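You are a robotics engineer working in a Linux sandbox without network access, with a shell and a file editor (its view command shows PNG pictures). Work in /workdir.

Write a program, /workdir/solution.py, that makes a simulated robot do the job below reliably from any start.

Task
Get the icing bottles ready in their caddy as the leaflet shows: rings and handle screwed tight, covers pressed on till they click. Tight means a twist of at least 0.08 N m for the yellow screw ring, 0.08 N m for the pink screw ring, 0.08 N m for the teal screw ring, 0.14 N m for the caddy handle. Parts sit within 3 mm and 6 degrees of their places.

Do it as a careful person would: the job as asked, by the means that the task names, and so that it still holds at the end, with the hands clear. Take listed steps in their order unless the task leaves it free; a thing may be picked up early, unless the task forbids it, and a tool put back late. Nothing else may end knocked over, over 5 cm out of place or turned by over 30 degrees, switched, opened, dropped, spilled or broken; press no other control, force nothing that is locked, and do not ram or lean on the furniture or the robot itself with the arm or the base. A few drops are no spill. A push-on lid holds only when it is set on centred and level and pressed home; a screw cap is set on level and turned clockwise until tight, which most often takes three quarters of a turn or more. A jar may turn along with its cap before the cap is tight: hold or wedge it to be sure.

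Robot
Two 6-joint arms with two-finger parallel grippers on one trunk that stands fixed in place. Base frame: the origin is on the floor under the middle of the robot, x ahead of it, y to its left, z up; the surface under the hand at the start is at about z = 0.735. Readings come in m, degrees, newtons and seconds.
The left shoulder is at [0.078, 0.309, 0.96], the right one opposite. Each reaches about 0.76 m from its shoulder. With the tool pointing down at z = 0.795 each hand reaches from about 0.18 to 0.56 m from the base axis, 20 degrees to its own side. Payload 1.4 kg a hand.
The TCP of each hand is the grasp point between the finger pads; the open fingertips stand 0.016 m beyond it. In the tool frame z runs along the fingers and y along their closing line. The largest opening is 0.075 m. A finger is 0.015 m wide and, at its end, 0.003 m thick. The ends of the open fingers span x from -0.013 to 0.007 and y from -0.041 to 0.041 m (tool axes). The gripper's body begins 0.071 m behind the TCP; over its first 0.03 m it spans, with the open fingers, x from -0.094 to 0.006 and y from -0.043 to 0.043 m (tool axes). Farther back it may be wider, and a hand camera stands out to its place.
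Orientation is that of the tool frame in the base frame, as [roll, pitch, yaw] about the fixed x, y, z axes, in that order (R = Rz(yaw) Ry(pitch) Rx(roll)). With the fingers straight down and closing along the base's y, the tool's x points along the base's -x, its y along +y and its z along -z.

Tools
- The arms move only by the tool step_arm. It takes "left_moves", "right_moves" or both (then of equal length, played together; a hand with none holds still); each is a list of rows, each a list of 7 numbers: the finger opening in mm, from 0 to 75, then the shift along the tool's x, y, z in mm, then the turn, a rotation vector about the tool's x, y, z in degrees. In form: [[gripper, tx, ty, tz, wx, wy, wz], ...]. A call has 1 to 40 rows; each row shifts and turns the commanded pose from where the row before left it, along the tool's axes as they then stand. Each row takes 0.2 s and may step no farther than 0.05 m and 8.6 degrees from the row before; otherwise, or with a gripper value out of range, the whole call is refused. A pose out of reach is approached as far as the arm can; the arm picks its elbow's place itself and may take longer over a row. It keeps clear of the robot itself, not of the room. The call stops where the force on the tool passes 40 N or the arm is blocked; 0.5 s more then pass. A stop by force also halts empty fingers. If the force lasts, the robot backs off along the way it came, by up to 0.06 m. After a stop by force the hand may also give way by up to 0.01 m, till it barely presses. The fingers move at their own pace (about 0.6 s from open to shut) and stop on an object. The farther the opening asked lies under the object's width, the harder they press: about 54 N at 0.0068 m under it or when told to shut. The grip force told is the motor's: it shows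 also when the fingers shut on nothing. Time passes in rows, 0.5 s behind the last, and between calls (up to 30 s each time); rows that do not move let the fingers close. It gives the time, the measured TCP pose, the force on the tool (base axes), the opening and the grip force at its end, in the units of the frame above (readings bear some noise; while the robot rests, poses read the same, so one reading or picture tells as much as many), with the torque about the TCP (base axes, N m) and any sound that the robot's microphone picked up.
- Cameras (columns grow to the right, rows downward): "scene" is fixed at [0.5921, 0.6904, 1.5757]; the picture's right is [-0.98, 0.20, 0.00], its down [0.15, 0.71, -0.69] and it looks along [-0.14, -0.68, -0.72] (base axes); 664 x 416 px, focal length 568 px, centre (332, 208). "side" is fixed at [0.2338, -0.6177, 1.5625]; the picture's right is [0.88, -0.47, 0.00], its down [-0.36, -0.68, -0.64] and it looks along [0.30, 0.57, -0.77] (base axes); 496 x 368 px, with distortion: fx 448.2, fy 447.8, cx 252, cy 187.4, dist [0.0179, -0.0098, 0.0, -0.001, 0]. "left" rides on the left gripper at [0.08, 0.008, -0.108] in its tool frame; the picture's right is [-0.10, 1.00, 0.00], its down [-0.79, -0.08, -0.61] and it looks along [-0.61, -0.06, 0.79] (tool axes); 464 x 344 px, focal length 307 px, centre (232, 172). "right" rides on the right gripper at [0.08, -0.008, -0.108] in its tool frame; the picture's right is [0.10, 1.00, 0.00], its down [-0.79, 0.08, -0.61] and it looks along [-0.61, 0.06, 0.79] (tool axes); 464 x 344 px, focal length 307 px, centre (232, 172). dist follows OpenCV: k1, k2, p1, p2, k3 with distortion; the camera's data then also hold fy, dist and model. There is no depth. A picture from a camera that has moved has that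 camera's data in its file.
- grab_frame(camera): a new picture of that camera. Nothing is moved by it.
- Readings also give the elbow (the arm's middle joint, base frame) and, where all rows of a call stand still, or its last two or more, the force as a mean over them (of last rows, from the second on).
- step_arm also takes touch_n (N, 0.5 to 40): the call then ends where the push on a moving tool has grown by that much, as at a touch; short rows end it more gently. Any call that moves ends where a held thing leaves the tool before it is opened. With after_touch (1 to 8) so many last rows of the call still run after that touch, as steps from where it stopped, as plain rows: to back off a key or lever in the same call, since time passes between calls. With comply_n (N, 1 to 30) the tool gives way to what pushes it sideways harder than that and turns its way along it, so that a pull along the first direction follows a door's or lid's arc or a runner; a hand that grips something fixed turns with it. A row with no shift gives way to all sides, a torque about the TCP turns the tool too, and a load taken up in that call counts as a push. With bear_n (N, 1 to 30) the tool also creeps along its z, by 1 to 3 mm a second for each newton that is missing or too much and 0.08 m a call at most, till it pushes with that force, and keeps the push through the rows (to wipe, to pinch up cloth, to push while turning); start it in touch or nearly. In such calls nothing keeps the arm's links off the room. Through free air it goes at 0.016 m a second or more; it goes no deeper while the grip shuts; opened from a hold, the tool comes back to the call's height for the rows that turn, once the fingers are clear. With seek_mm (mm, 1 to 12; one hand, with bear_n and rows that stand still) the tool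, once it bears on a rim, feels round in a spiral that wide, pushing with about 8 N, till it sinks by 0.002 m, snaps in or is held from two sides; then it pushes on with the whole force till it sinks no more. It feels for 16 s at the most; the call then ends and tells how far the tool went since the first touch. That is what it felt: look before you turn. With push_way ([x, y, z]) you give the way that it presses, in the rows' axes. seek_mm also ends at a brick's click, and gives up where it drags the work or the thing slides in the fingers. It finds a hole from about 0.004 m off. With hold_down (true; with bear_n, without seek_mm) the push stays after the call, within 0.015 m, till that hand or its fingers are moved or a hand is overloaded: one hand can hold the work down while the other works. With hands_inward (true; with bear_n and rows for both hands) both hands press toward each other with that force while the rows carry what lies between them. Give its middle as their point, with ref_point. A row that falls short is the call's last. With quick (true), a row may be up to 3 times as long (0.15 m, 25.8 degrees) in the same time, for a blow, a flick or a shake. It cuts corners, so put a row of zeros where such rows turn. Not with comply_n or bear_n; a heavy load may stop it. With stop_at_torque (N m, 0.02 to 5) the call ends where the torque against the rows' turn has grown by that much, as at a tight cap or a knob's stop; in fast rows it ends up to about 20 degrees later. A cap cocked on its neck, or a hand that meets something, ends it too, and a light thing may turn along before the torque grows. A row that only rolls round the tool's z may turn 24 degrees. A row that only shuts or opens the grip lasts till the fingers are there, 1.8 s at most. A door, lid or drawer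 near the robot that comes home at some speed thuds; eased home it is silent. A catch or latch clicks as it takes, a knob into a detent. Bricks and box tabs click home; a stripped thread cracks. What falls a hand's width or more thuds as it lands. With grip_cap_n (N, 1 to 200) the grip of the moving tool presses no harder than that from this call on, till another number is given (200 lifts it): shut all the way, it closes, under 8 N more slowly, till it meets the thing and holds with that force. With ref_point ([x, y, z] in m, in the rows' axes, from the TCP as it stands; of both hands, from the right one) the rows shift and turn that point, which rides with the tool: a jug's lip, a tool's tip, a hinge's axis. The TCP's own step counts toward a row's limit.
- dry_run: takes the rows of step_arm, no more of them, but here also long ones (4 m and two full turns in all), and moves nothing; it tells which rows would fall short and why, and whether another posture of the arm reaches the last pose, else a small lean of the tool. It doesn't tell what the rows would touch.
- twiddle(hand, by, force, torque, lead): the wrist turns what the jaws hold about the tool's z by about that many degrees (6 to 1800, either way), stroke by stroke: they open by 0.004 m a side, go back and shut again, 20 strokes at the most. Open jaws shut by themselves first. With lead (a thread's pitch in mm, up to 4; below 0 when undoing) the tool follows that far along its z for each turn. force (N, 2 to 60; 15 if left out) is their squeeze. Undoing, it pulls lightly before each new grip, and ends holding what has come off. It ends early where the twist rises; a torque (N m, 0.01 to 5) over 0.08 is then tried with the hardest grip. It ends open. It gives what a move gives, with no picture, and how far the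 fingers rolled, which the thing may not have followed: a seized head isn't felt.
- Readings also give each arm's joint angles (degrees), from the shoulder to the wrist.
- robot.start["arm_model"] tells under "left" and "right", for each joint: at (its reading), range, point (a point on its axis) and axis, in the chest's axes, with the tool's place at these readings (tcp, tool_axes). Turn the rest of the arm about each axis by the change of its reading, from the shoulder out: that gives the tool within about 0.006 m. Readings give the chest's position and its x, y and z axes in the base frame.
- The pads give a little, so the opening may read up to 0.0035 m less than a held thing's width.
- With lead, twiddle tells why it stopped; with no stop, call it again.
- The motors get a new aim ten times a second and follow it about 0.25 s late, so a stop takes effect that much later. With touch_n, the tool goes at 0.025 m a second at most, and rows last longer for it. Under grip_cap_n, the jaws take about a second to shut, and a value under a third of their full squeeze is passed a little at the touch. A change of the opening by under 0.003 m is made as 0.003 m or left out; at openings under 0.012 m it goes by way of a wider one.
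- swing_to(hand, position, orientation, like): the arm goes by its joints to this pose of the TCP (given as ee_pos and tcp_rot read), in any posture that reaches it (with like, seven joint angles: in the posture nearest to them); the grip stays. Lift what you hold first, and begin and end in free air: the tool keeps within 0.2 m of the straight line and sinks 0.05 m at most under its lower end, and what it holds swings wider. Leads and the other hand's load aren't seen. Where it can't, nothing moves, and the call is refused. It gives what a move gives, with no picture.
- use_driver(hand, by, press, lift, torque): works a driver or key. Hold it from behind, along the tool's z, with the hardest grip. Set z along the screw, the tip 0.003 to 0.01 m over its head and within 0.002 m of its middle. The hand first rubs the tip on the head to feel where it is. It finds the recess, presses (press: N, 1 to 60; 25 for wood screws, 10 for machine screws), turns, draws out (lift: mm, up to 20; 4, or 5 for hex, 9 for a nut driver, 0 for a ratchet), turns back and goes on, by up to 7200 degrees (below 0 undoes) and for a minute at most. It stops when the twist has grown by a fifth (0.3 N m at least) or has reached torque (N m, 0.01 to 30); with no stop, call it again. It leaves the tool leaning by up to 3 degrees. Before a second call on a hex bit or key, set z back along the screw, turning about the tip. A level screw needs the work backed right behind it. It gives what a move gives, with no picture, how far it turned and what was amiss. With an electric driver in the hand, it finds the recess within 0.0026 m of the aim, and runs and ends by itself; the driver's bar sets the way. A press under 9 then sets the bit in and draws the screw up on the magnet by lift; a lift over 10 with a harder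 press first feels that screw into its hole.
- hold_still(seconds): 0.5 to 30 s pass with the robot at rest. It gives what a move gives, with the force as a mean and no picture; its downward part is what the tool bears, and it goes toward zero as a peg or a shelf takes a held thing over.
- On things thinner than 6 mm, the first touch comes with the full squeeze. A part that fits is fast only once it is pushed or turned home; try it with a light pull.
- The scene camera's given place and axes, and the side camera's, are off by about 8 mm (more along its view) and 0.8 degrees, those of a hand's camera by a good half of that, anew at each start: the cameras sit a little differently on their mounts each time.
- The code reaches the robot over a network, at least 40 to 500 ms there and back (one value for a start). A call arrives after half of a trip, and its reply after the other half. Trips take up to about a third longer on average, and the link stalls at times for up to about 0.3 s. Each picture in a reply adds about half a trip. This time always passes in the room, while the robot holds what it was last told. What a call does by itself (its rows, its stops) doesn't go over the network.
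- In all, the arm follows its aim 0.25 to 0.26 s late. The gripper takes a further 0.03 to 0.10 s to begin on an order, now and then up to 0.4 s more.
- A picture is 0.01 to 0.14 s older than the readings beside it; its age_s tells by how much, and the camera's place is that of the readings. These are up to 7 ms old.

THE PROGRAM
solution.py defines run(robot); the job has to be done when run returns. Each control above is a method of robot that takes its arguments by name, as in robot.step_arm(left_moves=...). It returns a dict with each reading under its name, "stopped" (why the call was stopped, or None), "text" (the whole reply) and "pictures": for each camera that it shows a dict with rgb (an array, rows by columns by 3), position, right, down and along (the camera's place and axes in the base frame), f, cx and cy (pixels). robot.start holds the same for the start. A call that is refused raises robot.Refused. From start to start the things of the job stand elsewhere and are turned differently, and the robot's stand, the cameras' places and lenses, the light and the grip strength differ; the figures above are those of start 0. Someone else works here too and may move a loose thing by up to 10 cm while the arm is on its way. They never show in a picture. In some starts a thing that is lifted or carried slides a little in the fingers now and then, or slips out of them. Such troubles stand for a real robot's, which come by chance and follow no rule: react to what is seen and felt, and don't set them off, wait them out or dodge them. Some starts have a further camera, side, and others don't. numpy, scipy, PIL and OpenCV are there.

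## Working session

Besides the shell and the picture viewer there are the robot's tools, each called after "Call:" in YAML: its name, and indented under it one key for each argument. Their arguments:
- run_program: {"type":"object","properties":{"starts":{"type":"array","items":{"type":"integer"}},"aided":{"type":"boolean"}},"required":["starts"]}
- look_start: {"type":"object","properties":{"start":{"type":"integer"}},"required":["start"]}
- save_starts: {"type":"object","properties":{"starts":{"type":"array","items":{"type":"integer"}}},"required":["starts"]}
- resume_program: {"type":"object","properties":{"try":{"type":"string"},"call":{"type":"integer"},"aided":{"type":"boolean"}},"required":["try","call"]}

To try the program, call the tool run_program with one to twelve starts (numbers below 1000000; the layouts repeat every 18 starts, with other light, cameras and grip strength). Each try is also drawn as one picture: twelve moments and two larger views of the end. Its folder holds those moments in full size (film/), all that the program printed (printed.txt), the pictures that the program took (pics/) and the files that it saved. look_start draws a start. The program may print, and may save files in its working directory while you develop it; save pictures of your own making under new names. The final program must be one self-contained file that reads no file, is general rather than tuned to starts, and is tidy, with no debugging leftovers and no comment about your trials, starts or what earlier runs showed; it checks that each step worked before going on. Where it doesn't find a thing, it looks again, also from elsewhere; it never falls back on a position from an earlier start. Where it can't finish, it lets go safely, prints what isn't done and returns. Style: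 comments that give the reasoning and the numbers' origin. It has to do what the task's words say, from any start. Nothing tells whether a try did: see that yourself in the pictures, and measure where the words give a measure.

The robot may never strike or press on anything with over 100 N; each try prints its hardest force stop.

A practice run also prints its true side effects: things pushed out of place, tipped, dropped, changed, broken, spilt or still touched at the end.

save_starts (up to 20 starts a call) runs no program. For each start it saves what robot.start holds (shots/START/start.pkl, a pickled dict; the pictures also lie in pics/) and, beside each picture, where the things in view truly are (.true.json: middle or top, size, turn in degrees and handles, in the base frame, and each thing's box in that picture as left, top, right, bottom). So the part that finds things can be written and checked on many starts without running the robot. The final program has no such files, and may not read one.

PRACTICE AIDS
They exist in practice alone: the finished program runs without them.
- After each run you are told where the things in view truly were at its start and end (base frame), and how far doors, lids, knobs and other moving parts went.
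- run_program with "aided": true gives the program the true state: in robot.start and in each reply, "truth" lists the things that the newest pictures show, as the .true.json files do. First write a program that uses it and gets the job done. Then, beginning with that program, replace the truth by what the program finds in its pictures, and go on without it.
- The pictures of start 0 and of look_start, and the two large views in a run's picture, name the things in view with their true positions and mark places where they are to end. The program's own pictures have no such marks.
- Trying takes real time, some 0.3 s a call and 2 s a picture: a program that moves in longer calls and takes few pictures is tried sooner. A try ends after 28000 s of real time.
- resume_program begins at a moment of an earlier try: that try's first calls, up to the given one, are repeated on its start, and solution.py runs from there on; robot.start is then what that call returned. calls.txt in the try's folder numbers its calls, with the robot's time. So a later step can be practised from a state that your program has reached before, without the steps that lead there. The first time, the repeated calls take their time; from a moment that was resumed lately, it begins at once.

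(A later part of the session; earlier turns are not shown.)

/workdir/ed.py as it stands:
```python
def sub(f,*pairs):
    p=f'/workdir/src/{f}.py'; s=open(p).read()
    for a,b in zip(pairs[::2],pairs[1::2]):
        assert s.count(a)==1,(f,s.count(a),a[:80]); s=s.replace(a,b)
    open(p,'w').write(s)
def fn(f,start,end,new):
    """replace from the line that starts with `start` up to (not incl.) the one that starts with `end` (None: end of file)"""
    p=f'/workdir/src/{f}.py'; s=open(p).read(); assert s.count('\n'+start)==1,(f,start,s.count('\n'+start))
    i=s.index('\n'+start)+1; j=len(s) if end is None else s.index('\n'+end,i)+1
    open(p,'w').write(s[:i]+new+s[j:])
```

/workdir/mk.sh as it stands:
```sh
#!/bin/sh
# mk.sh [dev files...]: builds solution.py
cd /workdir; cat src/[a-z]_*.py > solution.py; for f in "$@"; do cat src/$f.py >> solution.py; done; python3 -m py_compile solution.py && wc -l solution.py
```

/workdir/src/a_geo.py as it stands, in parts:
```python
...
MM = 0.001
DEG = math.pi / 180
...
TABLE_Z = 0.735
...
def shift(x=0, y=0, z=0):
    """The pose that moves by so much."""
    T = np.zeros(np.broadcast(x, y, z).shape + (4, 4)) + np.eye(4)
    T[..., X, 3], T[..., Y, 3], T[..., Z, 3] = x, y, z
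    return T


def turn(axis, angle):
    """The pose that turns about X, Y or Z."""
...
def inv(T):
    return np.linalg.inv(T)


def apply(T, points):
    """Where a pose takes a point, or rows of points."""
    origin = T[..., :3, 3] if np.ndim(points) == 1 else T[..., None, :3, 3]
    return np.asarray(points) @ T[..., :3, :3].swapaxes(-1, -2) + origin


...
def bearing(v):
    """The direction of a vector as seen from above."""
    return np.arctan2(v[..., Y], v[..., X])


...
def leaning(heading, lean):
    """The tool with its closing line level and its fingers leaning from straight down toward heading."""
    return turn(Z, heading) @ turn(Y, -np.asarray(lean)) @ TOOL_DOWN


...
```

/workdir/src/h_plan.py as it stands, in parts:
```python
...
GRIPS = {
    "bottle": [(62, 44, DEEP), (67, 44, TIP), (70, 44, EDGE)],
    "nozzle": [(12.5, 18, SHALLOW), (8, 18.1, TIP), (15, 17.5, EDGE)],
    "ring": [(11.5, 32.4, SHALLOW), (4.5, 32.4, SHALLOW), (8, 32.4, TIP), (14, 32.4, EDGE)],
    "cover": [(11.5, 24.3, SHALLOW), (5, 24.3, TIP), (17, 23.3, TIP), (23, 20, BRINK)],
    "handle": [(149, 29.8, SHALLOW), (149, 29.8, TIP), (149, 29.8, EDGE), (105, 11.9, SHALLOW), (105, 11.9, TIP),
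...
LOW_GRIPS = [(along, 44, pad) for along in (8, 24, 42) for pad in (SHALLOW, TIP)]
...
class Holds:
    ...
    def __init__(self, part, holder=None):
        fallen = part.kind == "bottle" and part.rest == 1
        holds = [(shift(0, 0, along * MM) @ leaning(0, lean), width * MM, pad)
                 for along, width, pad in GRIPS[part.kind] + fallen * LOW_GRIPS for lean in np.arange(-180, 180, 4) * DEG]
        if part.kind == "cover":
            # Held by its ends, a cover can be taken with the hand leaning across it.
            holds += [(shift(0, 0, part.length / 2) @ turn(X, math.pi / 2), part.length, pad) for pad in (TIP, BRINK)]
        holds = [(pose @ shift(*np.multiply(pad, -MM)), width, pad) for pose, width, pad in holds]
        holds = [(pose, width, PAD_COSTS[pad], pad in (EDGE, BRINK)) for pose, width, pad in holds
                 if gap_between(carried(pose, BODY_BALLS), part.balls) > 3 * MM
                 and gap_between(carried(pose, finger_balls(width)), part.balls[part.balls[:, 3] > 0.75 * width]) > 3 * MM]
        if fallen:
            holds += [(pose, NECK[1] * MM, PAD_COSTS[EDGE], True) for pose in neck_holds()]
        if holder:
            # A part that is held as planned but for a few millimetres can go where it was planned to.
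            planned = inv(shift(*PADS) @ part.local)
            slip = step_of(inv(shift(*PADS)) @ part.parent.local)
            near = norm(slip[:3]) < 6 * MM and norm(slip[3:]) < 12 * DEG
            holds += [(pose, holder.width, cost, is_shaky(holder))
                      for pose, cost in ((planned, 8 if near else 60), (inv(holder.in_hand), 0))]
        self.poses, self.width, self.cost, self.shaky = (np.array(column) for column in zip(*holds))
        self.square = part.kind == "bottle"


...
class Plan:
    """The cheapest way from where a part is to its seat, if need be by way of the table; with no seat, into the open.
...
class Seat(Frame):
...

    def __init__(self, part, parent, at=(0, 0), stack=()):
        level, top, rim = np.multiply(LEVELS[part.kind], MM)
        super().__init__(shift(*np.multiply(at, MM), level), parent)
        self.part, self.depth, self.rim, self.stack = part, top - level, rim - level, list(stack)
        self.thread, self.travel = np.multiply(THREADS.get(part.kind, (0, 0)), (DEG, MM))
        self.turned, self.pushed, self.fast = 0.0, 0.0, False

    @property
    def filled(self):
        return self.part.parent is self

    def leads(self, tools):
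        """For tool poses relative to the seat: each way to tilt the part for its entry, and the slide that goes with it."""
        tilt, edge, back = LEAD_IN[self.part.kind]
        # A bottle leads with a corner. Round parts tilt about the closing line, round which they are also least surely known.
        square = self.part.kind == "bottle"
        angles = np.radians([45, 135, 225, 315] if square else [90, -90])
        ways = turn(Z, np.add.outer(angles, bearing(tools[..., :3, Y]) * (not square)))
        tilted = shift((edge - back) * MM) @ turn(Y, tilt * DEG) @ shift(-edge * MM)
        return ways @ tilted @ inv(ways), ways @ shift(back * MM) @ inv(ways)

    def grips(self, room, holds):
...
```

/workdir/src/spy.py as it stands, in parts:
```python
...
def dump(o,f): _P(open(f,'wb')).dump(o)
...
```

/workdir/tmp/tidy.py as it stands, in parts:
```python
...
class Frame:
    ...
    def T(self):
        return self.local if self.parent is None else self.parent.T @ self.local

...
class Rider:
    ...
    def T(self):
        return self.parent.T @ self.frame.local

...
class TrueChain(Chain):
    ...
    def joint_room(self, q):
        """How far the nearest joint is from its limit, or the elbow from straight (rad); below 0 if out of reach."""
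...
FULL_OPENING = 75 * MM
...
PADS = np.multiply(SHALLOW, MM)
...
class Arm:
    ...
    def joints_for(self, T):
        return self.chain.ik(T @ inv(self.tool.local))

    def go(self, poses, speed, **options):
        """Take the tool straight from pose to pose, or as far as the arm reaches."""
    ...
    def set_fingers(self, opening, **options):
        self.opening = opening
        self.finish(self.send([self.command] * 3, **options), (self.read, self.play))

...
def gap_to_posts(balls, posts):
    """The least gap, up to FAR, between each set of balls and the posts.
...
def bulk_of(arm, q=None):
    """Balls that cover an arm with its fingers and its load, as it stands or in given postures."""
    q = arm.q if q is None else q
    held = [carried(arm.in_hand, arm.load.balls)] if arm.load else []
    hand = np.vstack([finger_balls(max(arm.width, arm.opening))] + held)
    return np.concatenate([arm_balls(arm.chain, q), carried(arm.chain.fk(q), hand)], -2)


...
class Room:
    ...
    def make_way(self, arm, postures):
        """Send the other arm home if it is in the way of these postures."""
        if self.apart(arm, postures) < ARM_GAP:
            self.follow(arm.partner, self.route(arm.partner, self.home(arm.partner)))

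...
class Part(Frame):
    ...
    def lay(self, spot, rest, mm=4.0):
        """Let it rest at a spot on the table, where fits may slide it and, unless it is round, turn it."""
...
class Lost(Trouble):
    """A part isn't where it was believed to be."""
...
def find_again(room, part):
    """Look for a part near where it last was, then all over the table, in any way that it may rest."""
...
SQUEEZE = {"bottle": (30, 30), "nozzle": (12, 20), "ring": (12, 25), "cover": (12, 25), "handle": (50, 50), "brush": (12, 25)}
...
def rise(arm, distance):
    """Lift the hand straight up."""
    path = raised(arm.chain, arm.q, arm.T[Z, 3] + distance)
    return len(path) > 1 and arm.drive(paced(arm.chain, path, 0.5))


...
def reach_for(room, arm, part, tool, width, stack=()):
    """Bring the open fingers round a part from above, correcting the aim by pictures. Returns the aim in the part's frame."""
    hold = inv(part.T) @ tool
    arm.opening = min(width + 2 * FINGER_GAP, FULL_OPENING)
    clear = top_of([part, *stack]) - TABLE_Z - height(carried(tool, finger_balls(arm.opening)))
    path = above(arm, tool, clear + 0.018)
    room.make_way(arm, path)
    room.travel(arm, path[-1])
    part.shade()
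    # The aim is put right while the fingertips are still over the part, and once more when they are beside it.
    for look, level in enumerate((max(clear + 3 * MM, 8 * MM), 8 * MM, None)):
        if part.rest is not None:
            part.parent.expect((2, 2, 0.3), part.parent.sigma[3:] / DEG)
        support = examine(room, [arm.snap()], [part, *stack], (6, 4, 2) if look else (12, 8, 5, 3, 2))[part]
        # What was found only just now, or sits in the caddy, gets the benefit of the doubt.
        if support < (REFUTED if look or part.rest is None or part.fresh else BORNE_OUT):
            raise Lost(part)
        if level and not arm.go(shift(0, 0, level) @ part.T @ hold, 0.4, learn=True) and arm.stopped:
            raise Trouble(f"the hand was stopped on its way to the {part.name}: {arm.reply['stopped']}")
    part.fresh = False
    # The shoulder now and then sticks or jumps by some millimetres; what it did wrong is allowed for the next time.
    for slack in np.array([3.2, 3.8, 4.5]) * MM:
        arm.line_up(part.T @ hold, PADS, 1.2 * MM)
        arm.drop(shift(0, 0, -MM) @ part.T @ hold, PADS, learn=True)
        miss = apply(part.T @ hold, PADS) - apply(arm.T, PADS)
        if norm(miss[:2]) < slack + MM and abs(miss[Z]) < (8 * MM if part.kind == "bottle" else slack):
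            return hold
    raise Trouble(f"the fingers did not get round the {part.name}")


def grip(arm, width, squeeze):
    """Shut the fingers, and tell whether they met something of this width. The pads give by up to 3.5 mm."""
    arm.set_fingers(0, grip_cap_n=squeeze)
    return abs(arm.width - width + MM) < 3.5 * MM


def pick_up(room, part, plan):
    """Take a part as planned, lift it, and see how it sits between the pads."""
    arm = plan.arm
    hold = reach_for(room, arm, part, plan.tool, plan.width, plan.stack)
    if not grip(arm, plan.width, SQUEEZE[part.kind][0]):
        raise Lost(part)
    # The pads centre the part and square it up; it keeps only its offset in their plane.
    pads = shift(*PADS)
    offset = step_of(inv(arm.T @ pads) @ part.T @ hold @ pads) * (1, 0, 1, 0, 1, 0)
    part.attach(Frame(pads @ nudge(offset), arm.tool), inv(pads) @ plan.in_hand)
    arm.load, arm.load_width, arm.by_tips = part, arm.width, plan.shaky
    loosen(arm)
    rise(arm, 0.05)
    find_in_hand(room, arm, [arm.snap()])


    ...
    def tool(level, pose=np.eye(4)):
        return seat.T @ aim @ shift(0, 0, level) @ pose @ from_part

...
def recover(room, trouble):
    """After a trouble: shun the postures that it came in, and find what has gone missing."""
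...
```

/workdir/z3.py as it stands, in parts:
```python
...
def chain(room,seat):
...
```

```bash
cd /workdir; cat src/spy.py; echo -----; cat src/go.py; echo -----; cat src/exp9.py; cat src/f_find.py; cat final.py
```

```text
import pickle as _pk, traceback as _tb, time as _time, os as _os, sys as _sys, types as _ty
class Spy:
    """development only: logs every call"""
    def __init__(s,robot):
        s._r=robot; s.start=robot.start; s.Refused=robot.Refused; s._f=open('log.pkl','wb'); s.n=0; s.seen={}; s.last=robot.start; s.truth=robot.start.get('truth'); s._put('start',{},robot.start)
    def _put(s,name,k,r):
        r=dict(r); r['cpu']=_time.process_time(); r['n']=s.n
        if 'time_s' in r: s.last=r
        if r.get('truth') and name=='grab_frame': s.truth=r['truth']
        for t in r.get('truth') or []:
            if s.n<140: s.seen[t['name'],tuple(t['centre'])]=t
        if 'pictures' in r: r['pictures']={c:{a:b for a,b in d.items() if a!='rgb'} for c,d in r['pictures'].items()}
        _pk.dump((name,k,r),s._f); s._f.flush()
    def note(s,tag,data=None): _pk.dump(('note',tag,data),s._f)
    def __getattr__(s,name):
        f=getattr(s._r,name)
        def call(**k):
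            try: r=f(**k)
            except s.Refused as e:
                _pk.dump(('refused',name,(k,str(e))),s._f); raise
            s.n+=1; s._put(name,k,r); return r
        return call
class _P(_pk.Pickler):
    def persistent_id(s,o):
        if isinstance(o,type) and globals().get(o.__name__) is o: return o.__name__
        if type(o).__name__ in('Spy','Fake','Replay'): return 'robot'
    def reducer_override(s,o):
        if type(o).__name__=='Picture': return (_blank,(type(o),),dict(o.__dict__,maps={}))
        if globals().get(type(o).__name__) is type(o): return (_blank,(type(o),),o.__dict__)
        return NotImplemented
import copyreg as _cr
def _blank(c): return object.__new__(c)
class _P(_P):
    def persistent_id(s,o): return '_blank' if o is _blank else super().persistent_id(o)
def dump(o,f): _P(open(f,'wb')).dump(o)
def undump(f,robot=None):
    class U(_pk.Unpickler):
        def persistent_load(s,p): return robot if p=='robot' else globals()[p]
    return U(open(f,'rb')).load()
_log=[None]
def say(*a):
    if _log[0] is None: _log[0]=open('say.txt','w')
    print(*a,file=_log[0],flush=True)
U6=np.repeat([MM,DEG],3); np.set_printoptions(precision=1,suppress=True,linewidth=200,floatmode='fixed')
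_NAMES={'bottle caddy':'caddy','piping nozzle':'nozzle','nozzle cover':'cover','caddy handle':'handle','nozzle brush':'brush'}
def tname(t): return _NAMES.get(t['name'],t['name'].replace(' icing','').replace(' screw',''))
def true_of(robot,part,fresh=False):
    T=[t for t in (robot.last.get('truth') if fresh else robot.truth) or [] if tname(t)==part.name]
    return min(T,key=lambda t:norm(part.middle-t['centre'])) if T else None
def tstr(robot,part,fresh=False):
    t=true_of(robot,part,fresh)
    return '-' if t is None else '%s y%d t%d foot %.0f'%((part.middle-t['centre'])/MM,t['yaw'],t['tilt'],(t['foot_top_z'][0]-TABLE_Z)/MM)
_nfit=[0]
def say_fit(room,pairs,support):
    robot=room.arms[0].robot; pics=list(dict.fromkeys(p for p,_ in pairs)); parts=list(dict.fromkeys(b for _,b in pairs))
    say('   fit@%d'%robot.n,' '.join('%s %s'%(b.kind[:3],'/'.join('%.2f(%d)'%(s.mean() if len(s) else 0,len(s)) for (p,c),s in zip(pairs,support) if c is b)) for b in parts if hasattr(b,'kind')),'fix',*[p.frame.parent.local[:3,3]/MM for p in pics],'| err',tstr(robot,parts[0]))
    _os.makedirs('fits',exist_ok=True)
    for k,pic in enumerate(pics):
        im=cv2.resize(pic.rgb,None,fx=2,fy=2,interpolation=cv2.INTER_CUBIC)
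        for b in parts:
            P=outline(pic,b,room.bodies,3)[0]
            for p in pic.project(apply(b.T,P))[0]: cv2.circle(im,(int((p[0]*2+.5)*16),int((p[1]*2+.5)*16)),12,(255,0,0),-1,cv2.LINE_AA,4)
        cv2.imwrite('fits/%04d_%d.jpg'%(robot.n,k),im[::-1,::-1,::-1])

Arm.force=property(lambda s:np.array(s.reply[s.hand+"_contact_force"]))
-----
def say_step(room,seats):
    robot=room.arms[0].robot; i=14-len(seats); room.seats=seats
    if i==0: say('survey errors',*[tstr_all(robot,p) for p in room.parts])
    dump(room,'ck%02d_%d.pkl'%(i,robot.n)); say('== step',i,seats[0].part.name,'t %.0f'%robot.last['time_s'],'call',robot.n)
def tstr_all(robot,part):
    T=[t for t in robot.seen.values() if tname(t)==part.name]
    return '%.0f'%(min(norm((part.middle-t['centre'])[:2]) for t in T)/MM) if T else '-'
_run=run
def run(robot):
    try: _run(Spy(robot))
    except Exception as e: say(_tb.format_exc()); print(repr(e))
-----
_START=int(_os.getcwd().split('start')[-1]) if 'start' in _os.getcwd() else 1
_itw=in_the_way
def _reach(p): return min(norm(p.middle[:2]-(0.06,v)) for v in(.3,-.3))
def in_the_way(room,seats):
    if not hasattr(room,'forced'):
        room.forced=[max((p for p in room.parts if p.kind==k),key=_reach) for k in('bottle','nozzle','ring','cover','handle')]
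    for p in room.forced:
        if p not in room.moved and p.rest is not None: yield p
    yield from _itw(room,seats)
_fg=first_grips
def first_grips(room,part,holds,but=()):
    g,sq=_fg(room,part,holds,but)
    if _START%3 and part in getattr(room,'forced',()) and part not in room.moved and not any(a.bad_goals[2:] for a in room.arms):
        lean=np.arccos(-g.tools[:,Z,Z])
        g.cost=g.cost+np.where(holds.shaky[g.hold]&(lean>55*DEG),-25,0)
    return g,sq
_pu=pick_up
def pick_up(room,part,plan):
    say('  (shaky %s, reach %.0f)'%(plan.shaky,_reach(part)/MM)); _pu(room,part,plan)
# ---------------------------------------------------------------- finding parts in pictures

# The corners of the part of the table that the arms can reach.
WORK_AREA = np.array([(0.12, -0.62), (0.86, 0.62)])


def shows(pic, look, uv):
    """0 to 1: how much the picture has of a look at some pixels."""
    return pick(pic.map(look), uv) / 255 * ((uv > 0) & (uv < pic.size - 1)).all(-1)


def marks_seen(pic, part, poses):
    """For each of many poses, 0 to 1: how well the picture bears out the part's marks."""
    return np.mean([shows(pic, look, pic.project(apply(poses, points))[0]).mean(1) for look, points in part.marks], 0)


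def patches(pic, part, rest):
    """Places on the table where a patch in the picture has the colour and about the size of the part."""
    look, points = part.marks[0]
    points = apply(RESTS[part.kind][rest][0], points)
    size = norm(points[:, None] - points).max()
    mask = cv2.morphologyEx((pic.map(look) > 128).astype(np.uint8), cv2.MORPH_CLOSE, np.ones((3, 3)))
    _, _, stats, centres = cv2.connectedComponentsWithStats(mask)
    places = pic.on_level(centres, TABLE_Z + points[:, Z].mean())
    depth = pic.project(places)[1]
    span = stats[:, 2:4].max(1) * depth / pic.f / size
    good = ((stats[:, 4] >= 5) & (depth < 0.65) & (span > 0.35) & (span < 2.2)
            & (places[:, :2] > WORK_AREA[0]).all(1) & (places[:, :2] < WORK_AREA[1]).all(1))
    return places[good][in_sight(pic, places[good], pic.hiders)]


def guesses(pictures, part, rest, place):
    """The few spots near a place where the part's marks fit best, each turned in a clearly different way."""
    local, period = RESTS[part.kind][rest]
    points = apply(local, part.marks[0][1])
    centre = points.mean(0)
    far = max(norm((apply(local, marks) - centre)[:, :2]).max() for _, marks in part.marks)
    steps = np.linspace(-1, 1, 11) * (0.006 + 0.15 * norm(points - centre).max())
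    x, y, yaw = grid(place[X] + steps, place[Y] + steps, np.arange(0, period * DEG + 1e-6, min(15 * DEG, 0.005 / far)))
    spots = shift(x, y, TABLE_Z) @ turn(Z, yaw) @ shift(*-centre[:2])
    score = np.mean([marks_seen(pic, part, spots @ local) for pic in pictures], 0)
    enough, period = max(0.35, score.max() - 0.12), max(period, 1) * DEG
    for _ in range(4):
        best = score.argmax()
        if score[best] >= enough:
            yield spots[best]
        score = score * (np.abs(wrap(yaw - yaw[best], period)) > period / 9)


def proof(pic, part, support, others):
    """0 to 1: how well a picture agrees with the part's outline and with each of its marks, and shows the table round it."""
    P, N, _ = outline(pic, part, others)
    if len(P) < 16:
        return 0.0
    uv, depth = pic.project(apply(part.T, P))
    beyond = uv + N * np.maximum(4, 4 * MM * pic.f / depth)[:, None]
    bare = in_sight(pic, pic.on_level(beyond, TABLE_Z), [part] + list(others) + pic.hiders)
    ground = np.max([shows(pic, look, beyond) for look in ["table", "glare"] + ["brown"] * (part.kind == "brush")], 0)
    around = (ground[bare].sum() + 1) / (bare.sum() + 2)
    marks = [shows(pic, look, pic.project(apply(part.T, points))[0]).mean() + 0.05 for look, points in part.marks]
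    return (support.mean() * np.prod(marks) ** (1 / len(marks))) ** 0.5 * around


def stands_free(pictures, part, others):
    """0 to 1: whether the pictures together show bare table all round a part, as they don't round a bit of a big thing."""
    line = np.vstack([lathe([(radius + 7 * MM, TABLE_Z)], 24, (x, y)) for x, y, _, radius in carried(part.T, part.balls)])
    posts = [post for each in [part] + list(others) for post in each.posts]
    line = line[gap_to_posts(np.column_stack([line, 0 * line[:, X]])[:, None], posts) > 6 * MM]
    bare = np.max([shows(pic, "table", pic.project(line)[0]) for pic in pictures], 0)
    return min(1, (bare.sum() + 1) / (0.9 * len(bare) + 1)) ** 2


def candidates(pictures, kind, colour, others, rests=(0,)):
    """Every distinct thing in the pictures that might be such a part, as (proof, part), the best first."""
    found, probe = [], Part(kind, colour)
    for rest in rests:
        seen = [(pic, place) for pic in pictures for place in patches(pic, probe, rest)
                if not any(covers(other, place) for other in others)]
        seen.sort(key=lambda entry: norm(entry[0].eye - entry[1]))
        while seen:
            same = [norm(place - seen[0][1]) < 0.012 + 0.1 * probe.width for _, place in seen]
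            group = [entry for entry, near in zip(seen, same) if near][:3]
            seen = [entry for entry, near in zip(seen, same) if not near]
            for spot in guesses([pic for pic, _ in group], probe, rest, np.mean([place for _, place in group], 0)):
                part = Part(kind, colour).lay(spot, rest)
                fit([(pic, part) for pic, _ in group], others, (6, 3))
                views = [pic for pic in pictures if in_sight(pic, apply(part.T, part.marks[0][1]), pic.hiders).mean() > 0.5]
                pairs = [(pic, part) for pic in sorted(views, key=lambda pic: norm(pic.eye - part.middle))[:6]]
                proofs = [proof(pic, part, support, others) for (pic, _), support in zip(pairs, fit(pairs, others, (3,)))]
                free = stands_free(views, part, others) if views and kind not in ("caddy", "bottle", "brush") else 1
                found.append((free * np.mean(sorted(proofs)[-2:] or 0), part))
    distinct = []
    for score, part in sorted(found, key=lambda entry: -entry[0]):
        if all(norm(part.middle - old.middle) > 0.018 for _, old in distinct):
            distinct.append((score, part))
    return distinct


def covers(part, place):
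    """Whether a place lies within the part's footprint. The brush's includes the near end of its stand."""
    stand = 34 * MM * (part.kind == "brush" and part.rest == 0)
    return gap_to_posts(np.array([[place[X], place[Y], TABLE_Z, 0]]), part.posts) < stand


import re,glob,ast,sys
src=''.join(open(f).read().rstrip('\n')+'\n\n\n' for f in sorted(glob.glob('/workdir/src/[a-z]_*.py'))).rstrip('\n')+'\n'
out=''.join(l for l in src.splitlines(True) if not re.search(r'\bsay(_fit|_step)?\(',l))
open(sys.argv[1],'w').write(out)
t=ast.parse(out)
used={n.id for n in ast.walk(t) if isinstance(n,ast.Name) and isinstance(n.ctx,ast.Load)}|{n.attr for n in ast.walk(t) if isinstance(n,ast.Attribute) and isinstance(n.ctx,ast.Load)}
defs={n.name for n in ast.walk(t) if isinstance(n,(ast.FunctionDef,ast.ClassDef))}|{n.id for n in ast.walk(t) if isinstance(n,ast.Name) and isinstance(n.ctx,ast.Store)}|{n.attr for n in ast.walk(t) if isinstance(n,ast.Attribute) and isinstance(n.ctx,ast.Store)}|{a.asname or a.name for n in ast.walk(t) if isinstance(n,(ast.Import,ast.ImportFrom)) for a in n.names}
import builtins
args={a.arg for n in ast.walk(t) if isinstance(n,ast.arguments) for a in n.args+n.kwonlyargs+[x for x in(n.vararg,n.kwarg) if x]}|{n.name for n in ast.walk(t) if isinstance(n,ast.ExceptHandler)}
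print('unused',sorted(defs-used)); print('undefined',sorted({n.id for n in ast.walk(t) if isinstance(n,ast.Name)}-defs-args-set(dir(builtins))))
for f in ast.walk(t):
    if isinstance(f,ast.FunctionDef):
        L={n.id for n in ast.walk(f) if isinstance(n,ast.Name) and isinstance(n.ctx,ast.Load)}
        u=({n.id for n in ast.walk(f) if isinstance(n,ast.Name) and isinstance(n.ctx,ast.Store)}|{a.arg for a in f.args.args})-L-{'_','self'}
        if u: print(f.name,u)
print(len(out.splitlines()),'lines; longest',sorted((len(l),i+1) for i,l in enumerate(out.splitlines()))[-12:])
```

```bash
cd /workdir; python3 - <<'E'
from ed import *
sub('e_parts','''    @property
    def posts(self):''','''    @property
    def fallen(self):
        """Whether it is a bottle on its side."""
        return self.kind == "bottle" and self.rest == 1

    @property
    def posts(self):''')
sub('h_plan','''        fallen = part.kind == "bottle" and part.rest == 1
        holds = [(shift(0, 0, along * MM) @ leaning(0, lean), width * MM, pad)
                 for along, width, pad in GRIPS[part.kind] + fallen * LOW_GRIPS for lean in np.arange(-180, 180, 4) * DEG]''',
'''        grips = GRIPS[part.kind] + LOW_GRIPS * part.fallen
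        holds = [(shift(0, 0, along * MM) @ leaning(0, lean), width * MM, pad)
                 for along, width, pad in grips for lean in np.arange(-180, 180, 4) * DEG]''',
'''        if fallen:
''','''        if part.fallen:
''')
sub('i_work','''(8 * MM if part.kind == "bottle" else slack)''','''(8 * MM if part.kind == "bottle" and not part.fallen else slack)''',
'''    if not grip(arm, plan.width, SQUEEZE[part.kind][0]):
        raise Lost(part)''','''    if not grip(arm, plan.width, SQUEEZE["handle" if part.fallen else part.kind][0]):
        raise Lost(part)''')
E
cat > src/exp10.py <<'E'
_START=int(_os.getcwd().split('start')[-1]) if 'start' in _os.getcwd() else 1
_rng=np.random.default_rng(_START)
_sio=seats_in_order
def seats_in_order(parts): return _sio(parts)[:3]
def _topple(room,part):
    plan=Plan(room,part); arm=plan.arm; pick_up(room,part,plan)
    radial=bearing(part.middle-arm.chain.base[:3,3]); foot=part.T[:3,3].copy()
    best=None
    for k in range(200):
        d=radial+_rng.choice([-1,1])*90*DEG+_rng.normal()*(20+k)*DEG
        R=turn(Z,d)@turn(Y,36*DEG)@turn(Z,-d)
        G_=shift(foot[0]-0.015*np.cos(d),foot[1]-0.015*np.sin(d),TABLE_Z+0.028)@R@shift(*-foot)@arm.T
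        q=arm.joints_for(G_)
        if not arm.chain.joint_room(q)>3*DEG: continue
        end=np.array([[*(foot[:2]+r*np.array([np.cos(d),np.sin(d)])),TABLE_Z+0.022,0.022] for r in(0.02,0.05,0.08,0.1)])
        if gap_to_posts(end,room.posts()[6:])<0.004 or gap_to_posts(bulk_of(arm,q),room.posts())<0.01 or end[:,0].max()>max(0.68,foot[0]+0.01): continue
        best=G_; break
    say('  TOPPLE',part.name,foot/MM,'dir %.0f'%(d/DEG),best is not None)
    if best is not None: room.make_way(arm,q[None]); arm.go(best,0.5)
    arm.set_fingers(FULL_OPENING); arm.load=None; part.lay(shift(*foot[:2],TABLE_Z),0); rise(arm,0.08)
    find_again(room,part); room.toppled=part
_persist=persist
def persist(room,seats):
    try: _topple(room,seats[0].part)
    except Trouble as e: say('TOPPLE TROUBLE',e); recover(room,e)
    dump(room,'tp%d.pkl'%(3-len(seats))); _persist(room,seats)
_fg=first_grips
def first_grips(room,part,holds,but=()):
    g,sq=_fg(room,part,holds,but)
    if part.fallen and getattr(room,'toppled',None) is part:
        along=apply(holds.poses,PADS)[g.hold,Z]; mode=(_START+len([p for p in room.parts if isinstance(p.parent,Seat)]))%3
        if mode<2: g.cost=g.cost+np.where(holds.width[g.hold]<0.03,0,30)
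        else: g.cost=g.cost+np.where(along<0.03,0,30)
    return g,sq
def in_the_way(room,seats,_f=in_the_way):
    t=getattr(room,'toppled',None); room.toppled=None; out=list(_f(room,seats)); room.toppled=t
    return out
_pu=pick_up
def pick_up(room,part,plan):
    say('  (shaky %s, width %.0f along %.0f slope %.0f at %s)'%(plan.shaky,plan.width/MM,apply(inv(plan.in_hand),PADS)[2]/MM,np.arcsin(abs(plan.tool[Z,Y]))/DEG,part.middle/MM)); room.toppled=None; _pu(room,part,plan)
E
./mk.sh spy exp10 go
```

```text
2603 solution.py
```

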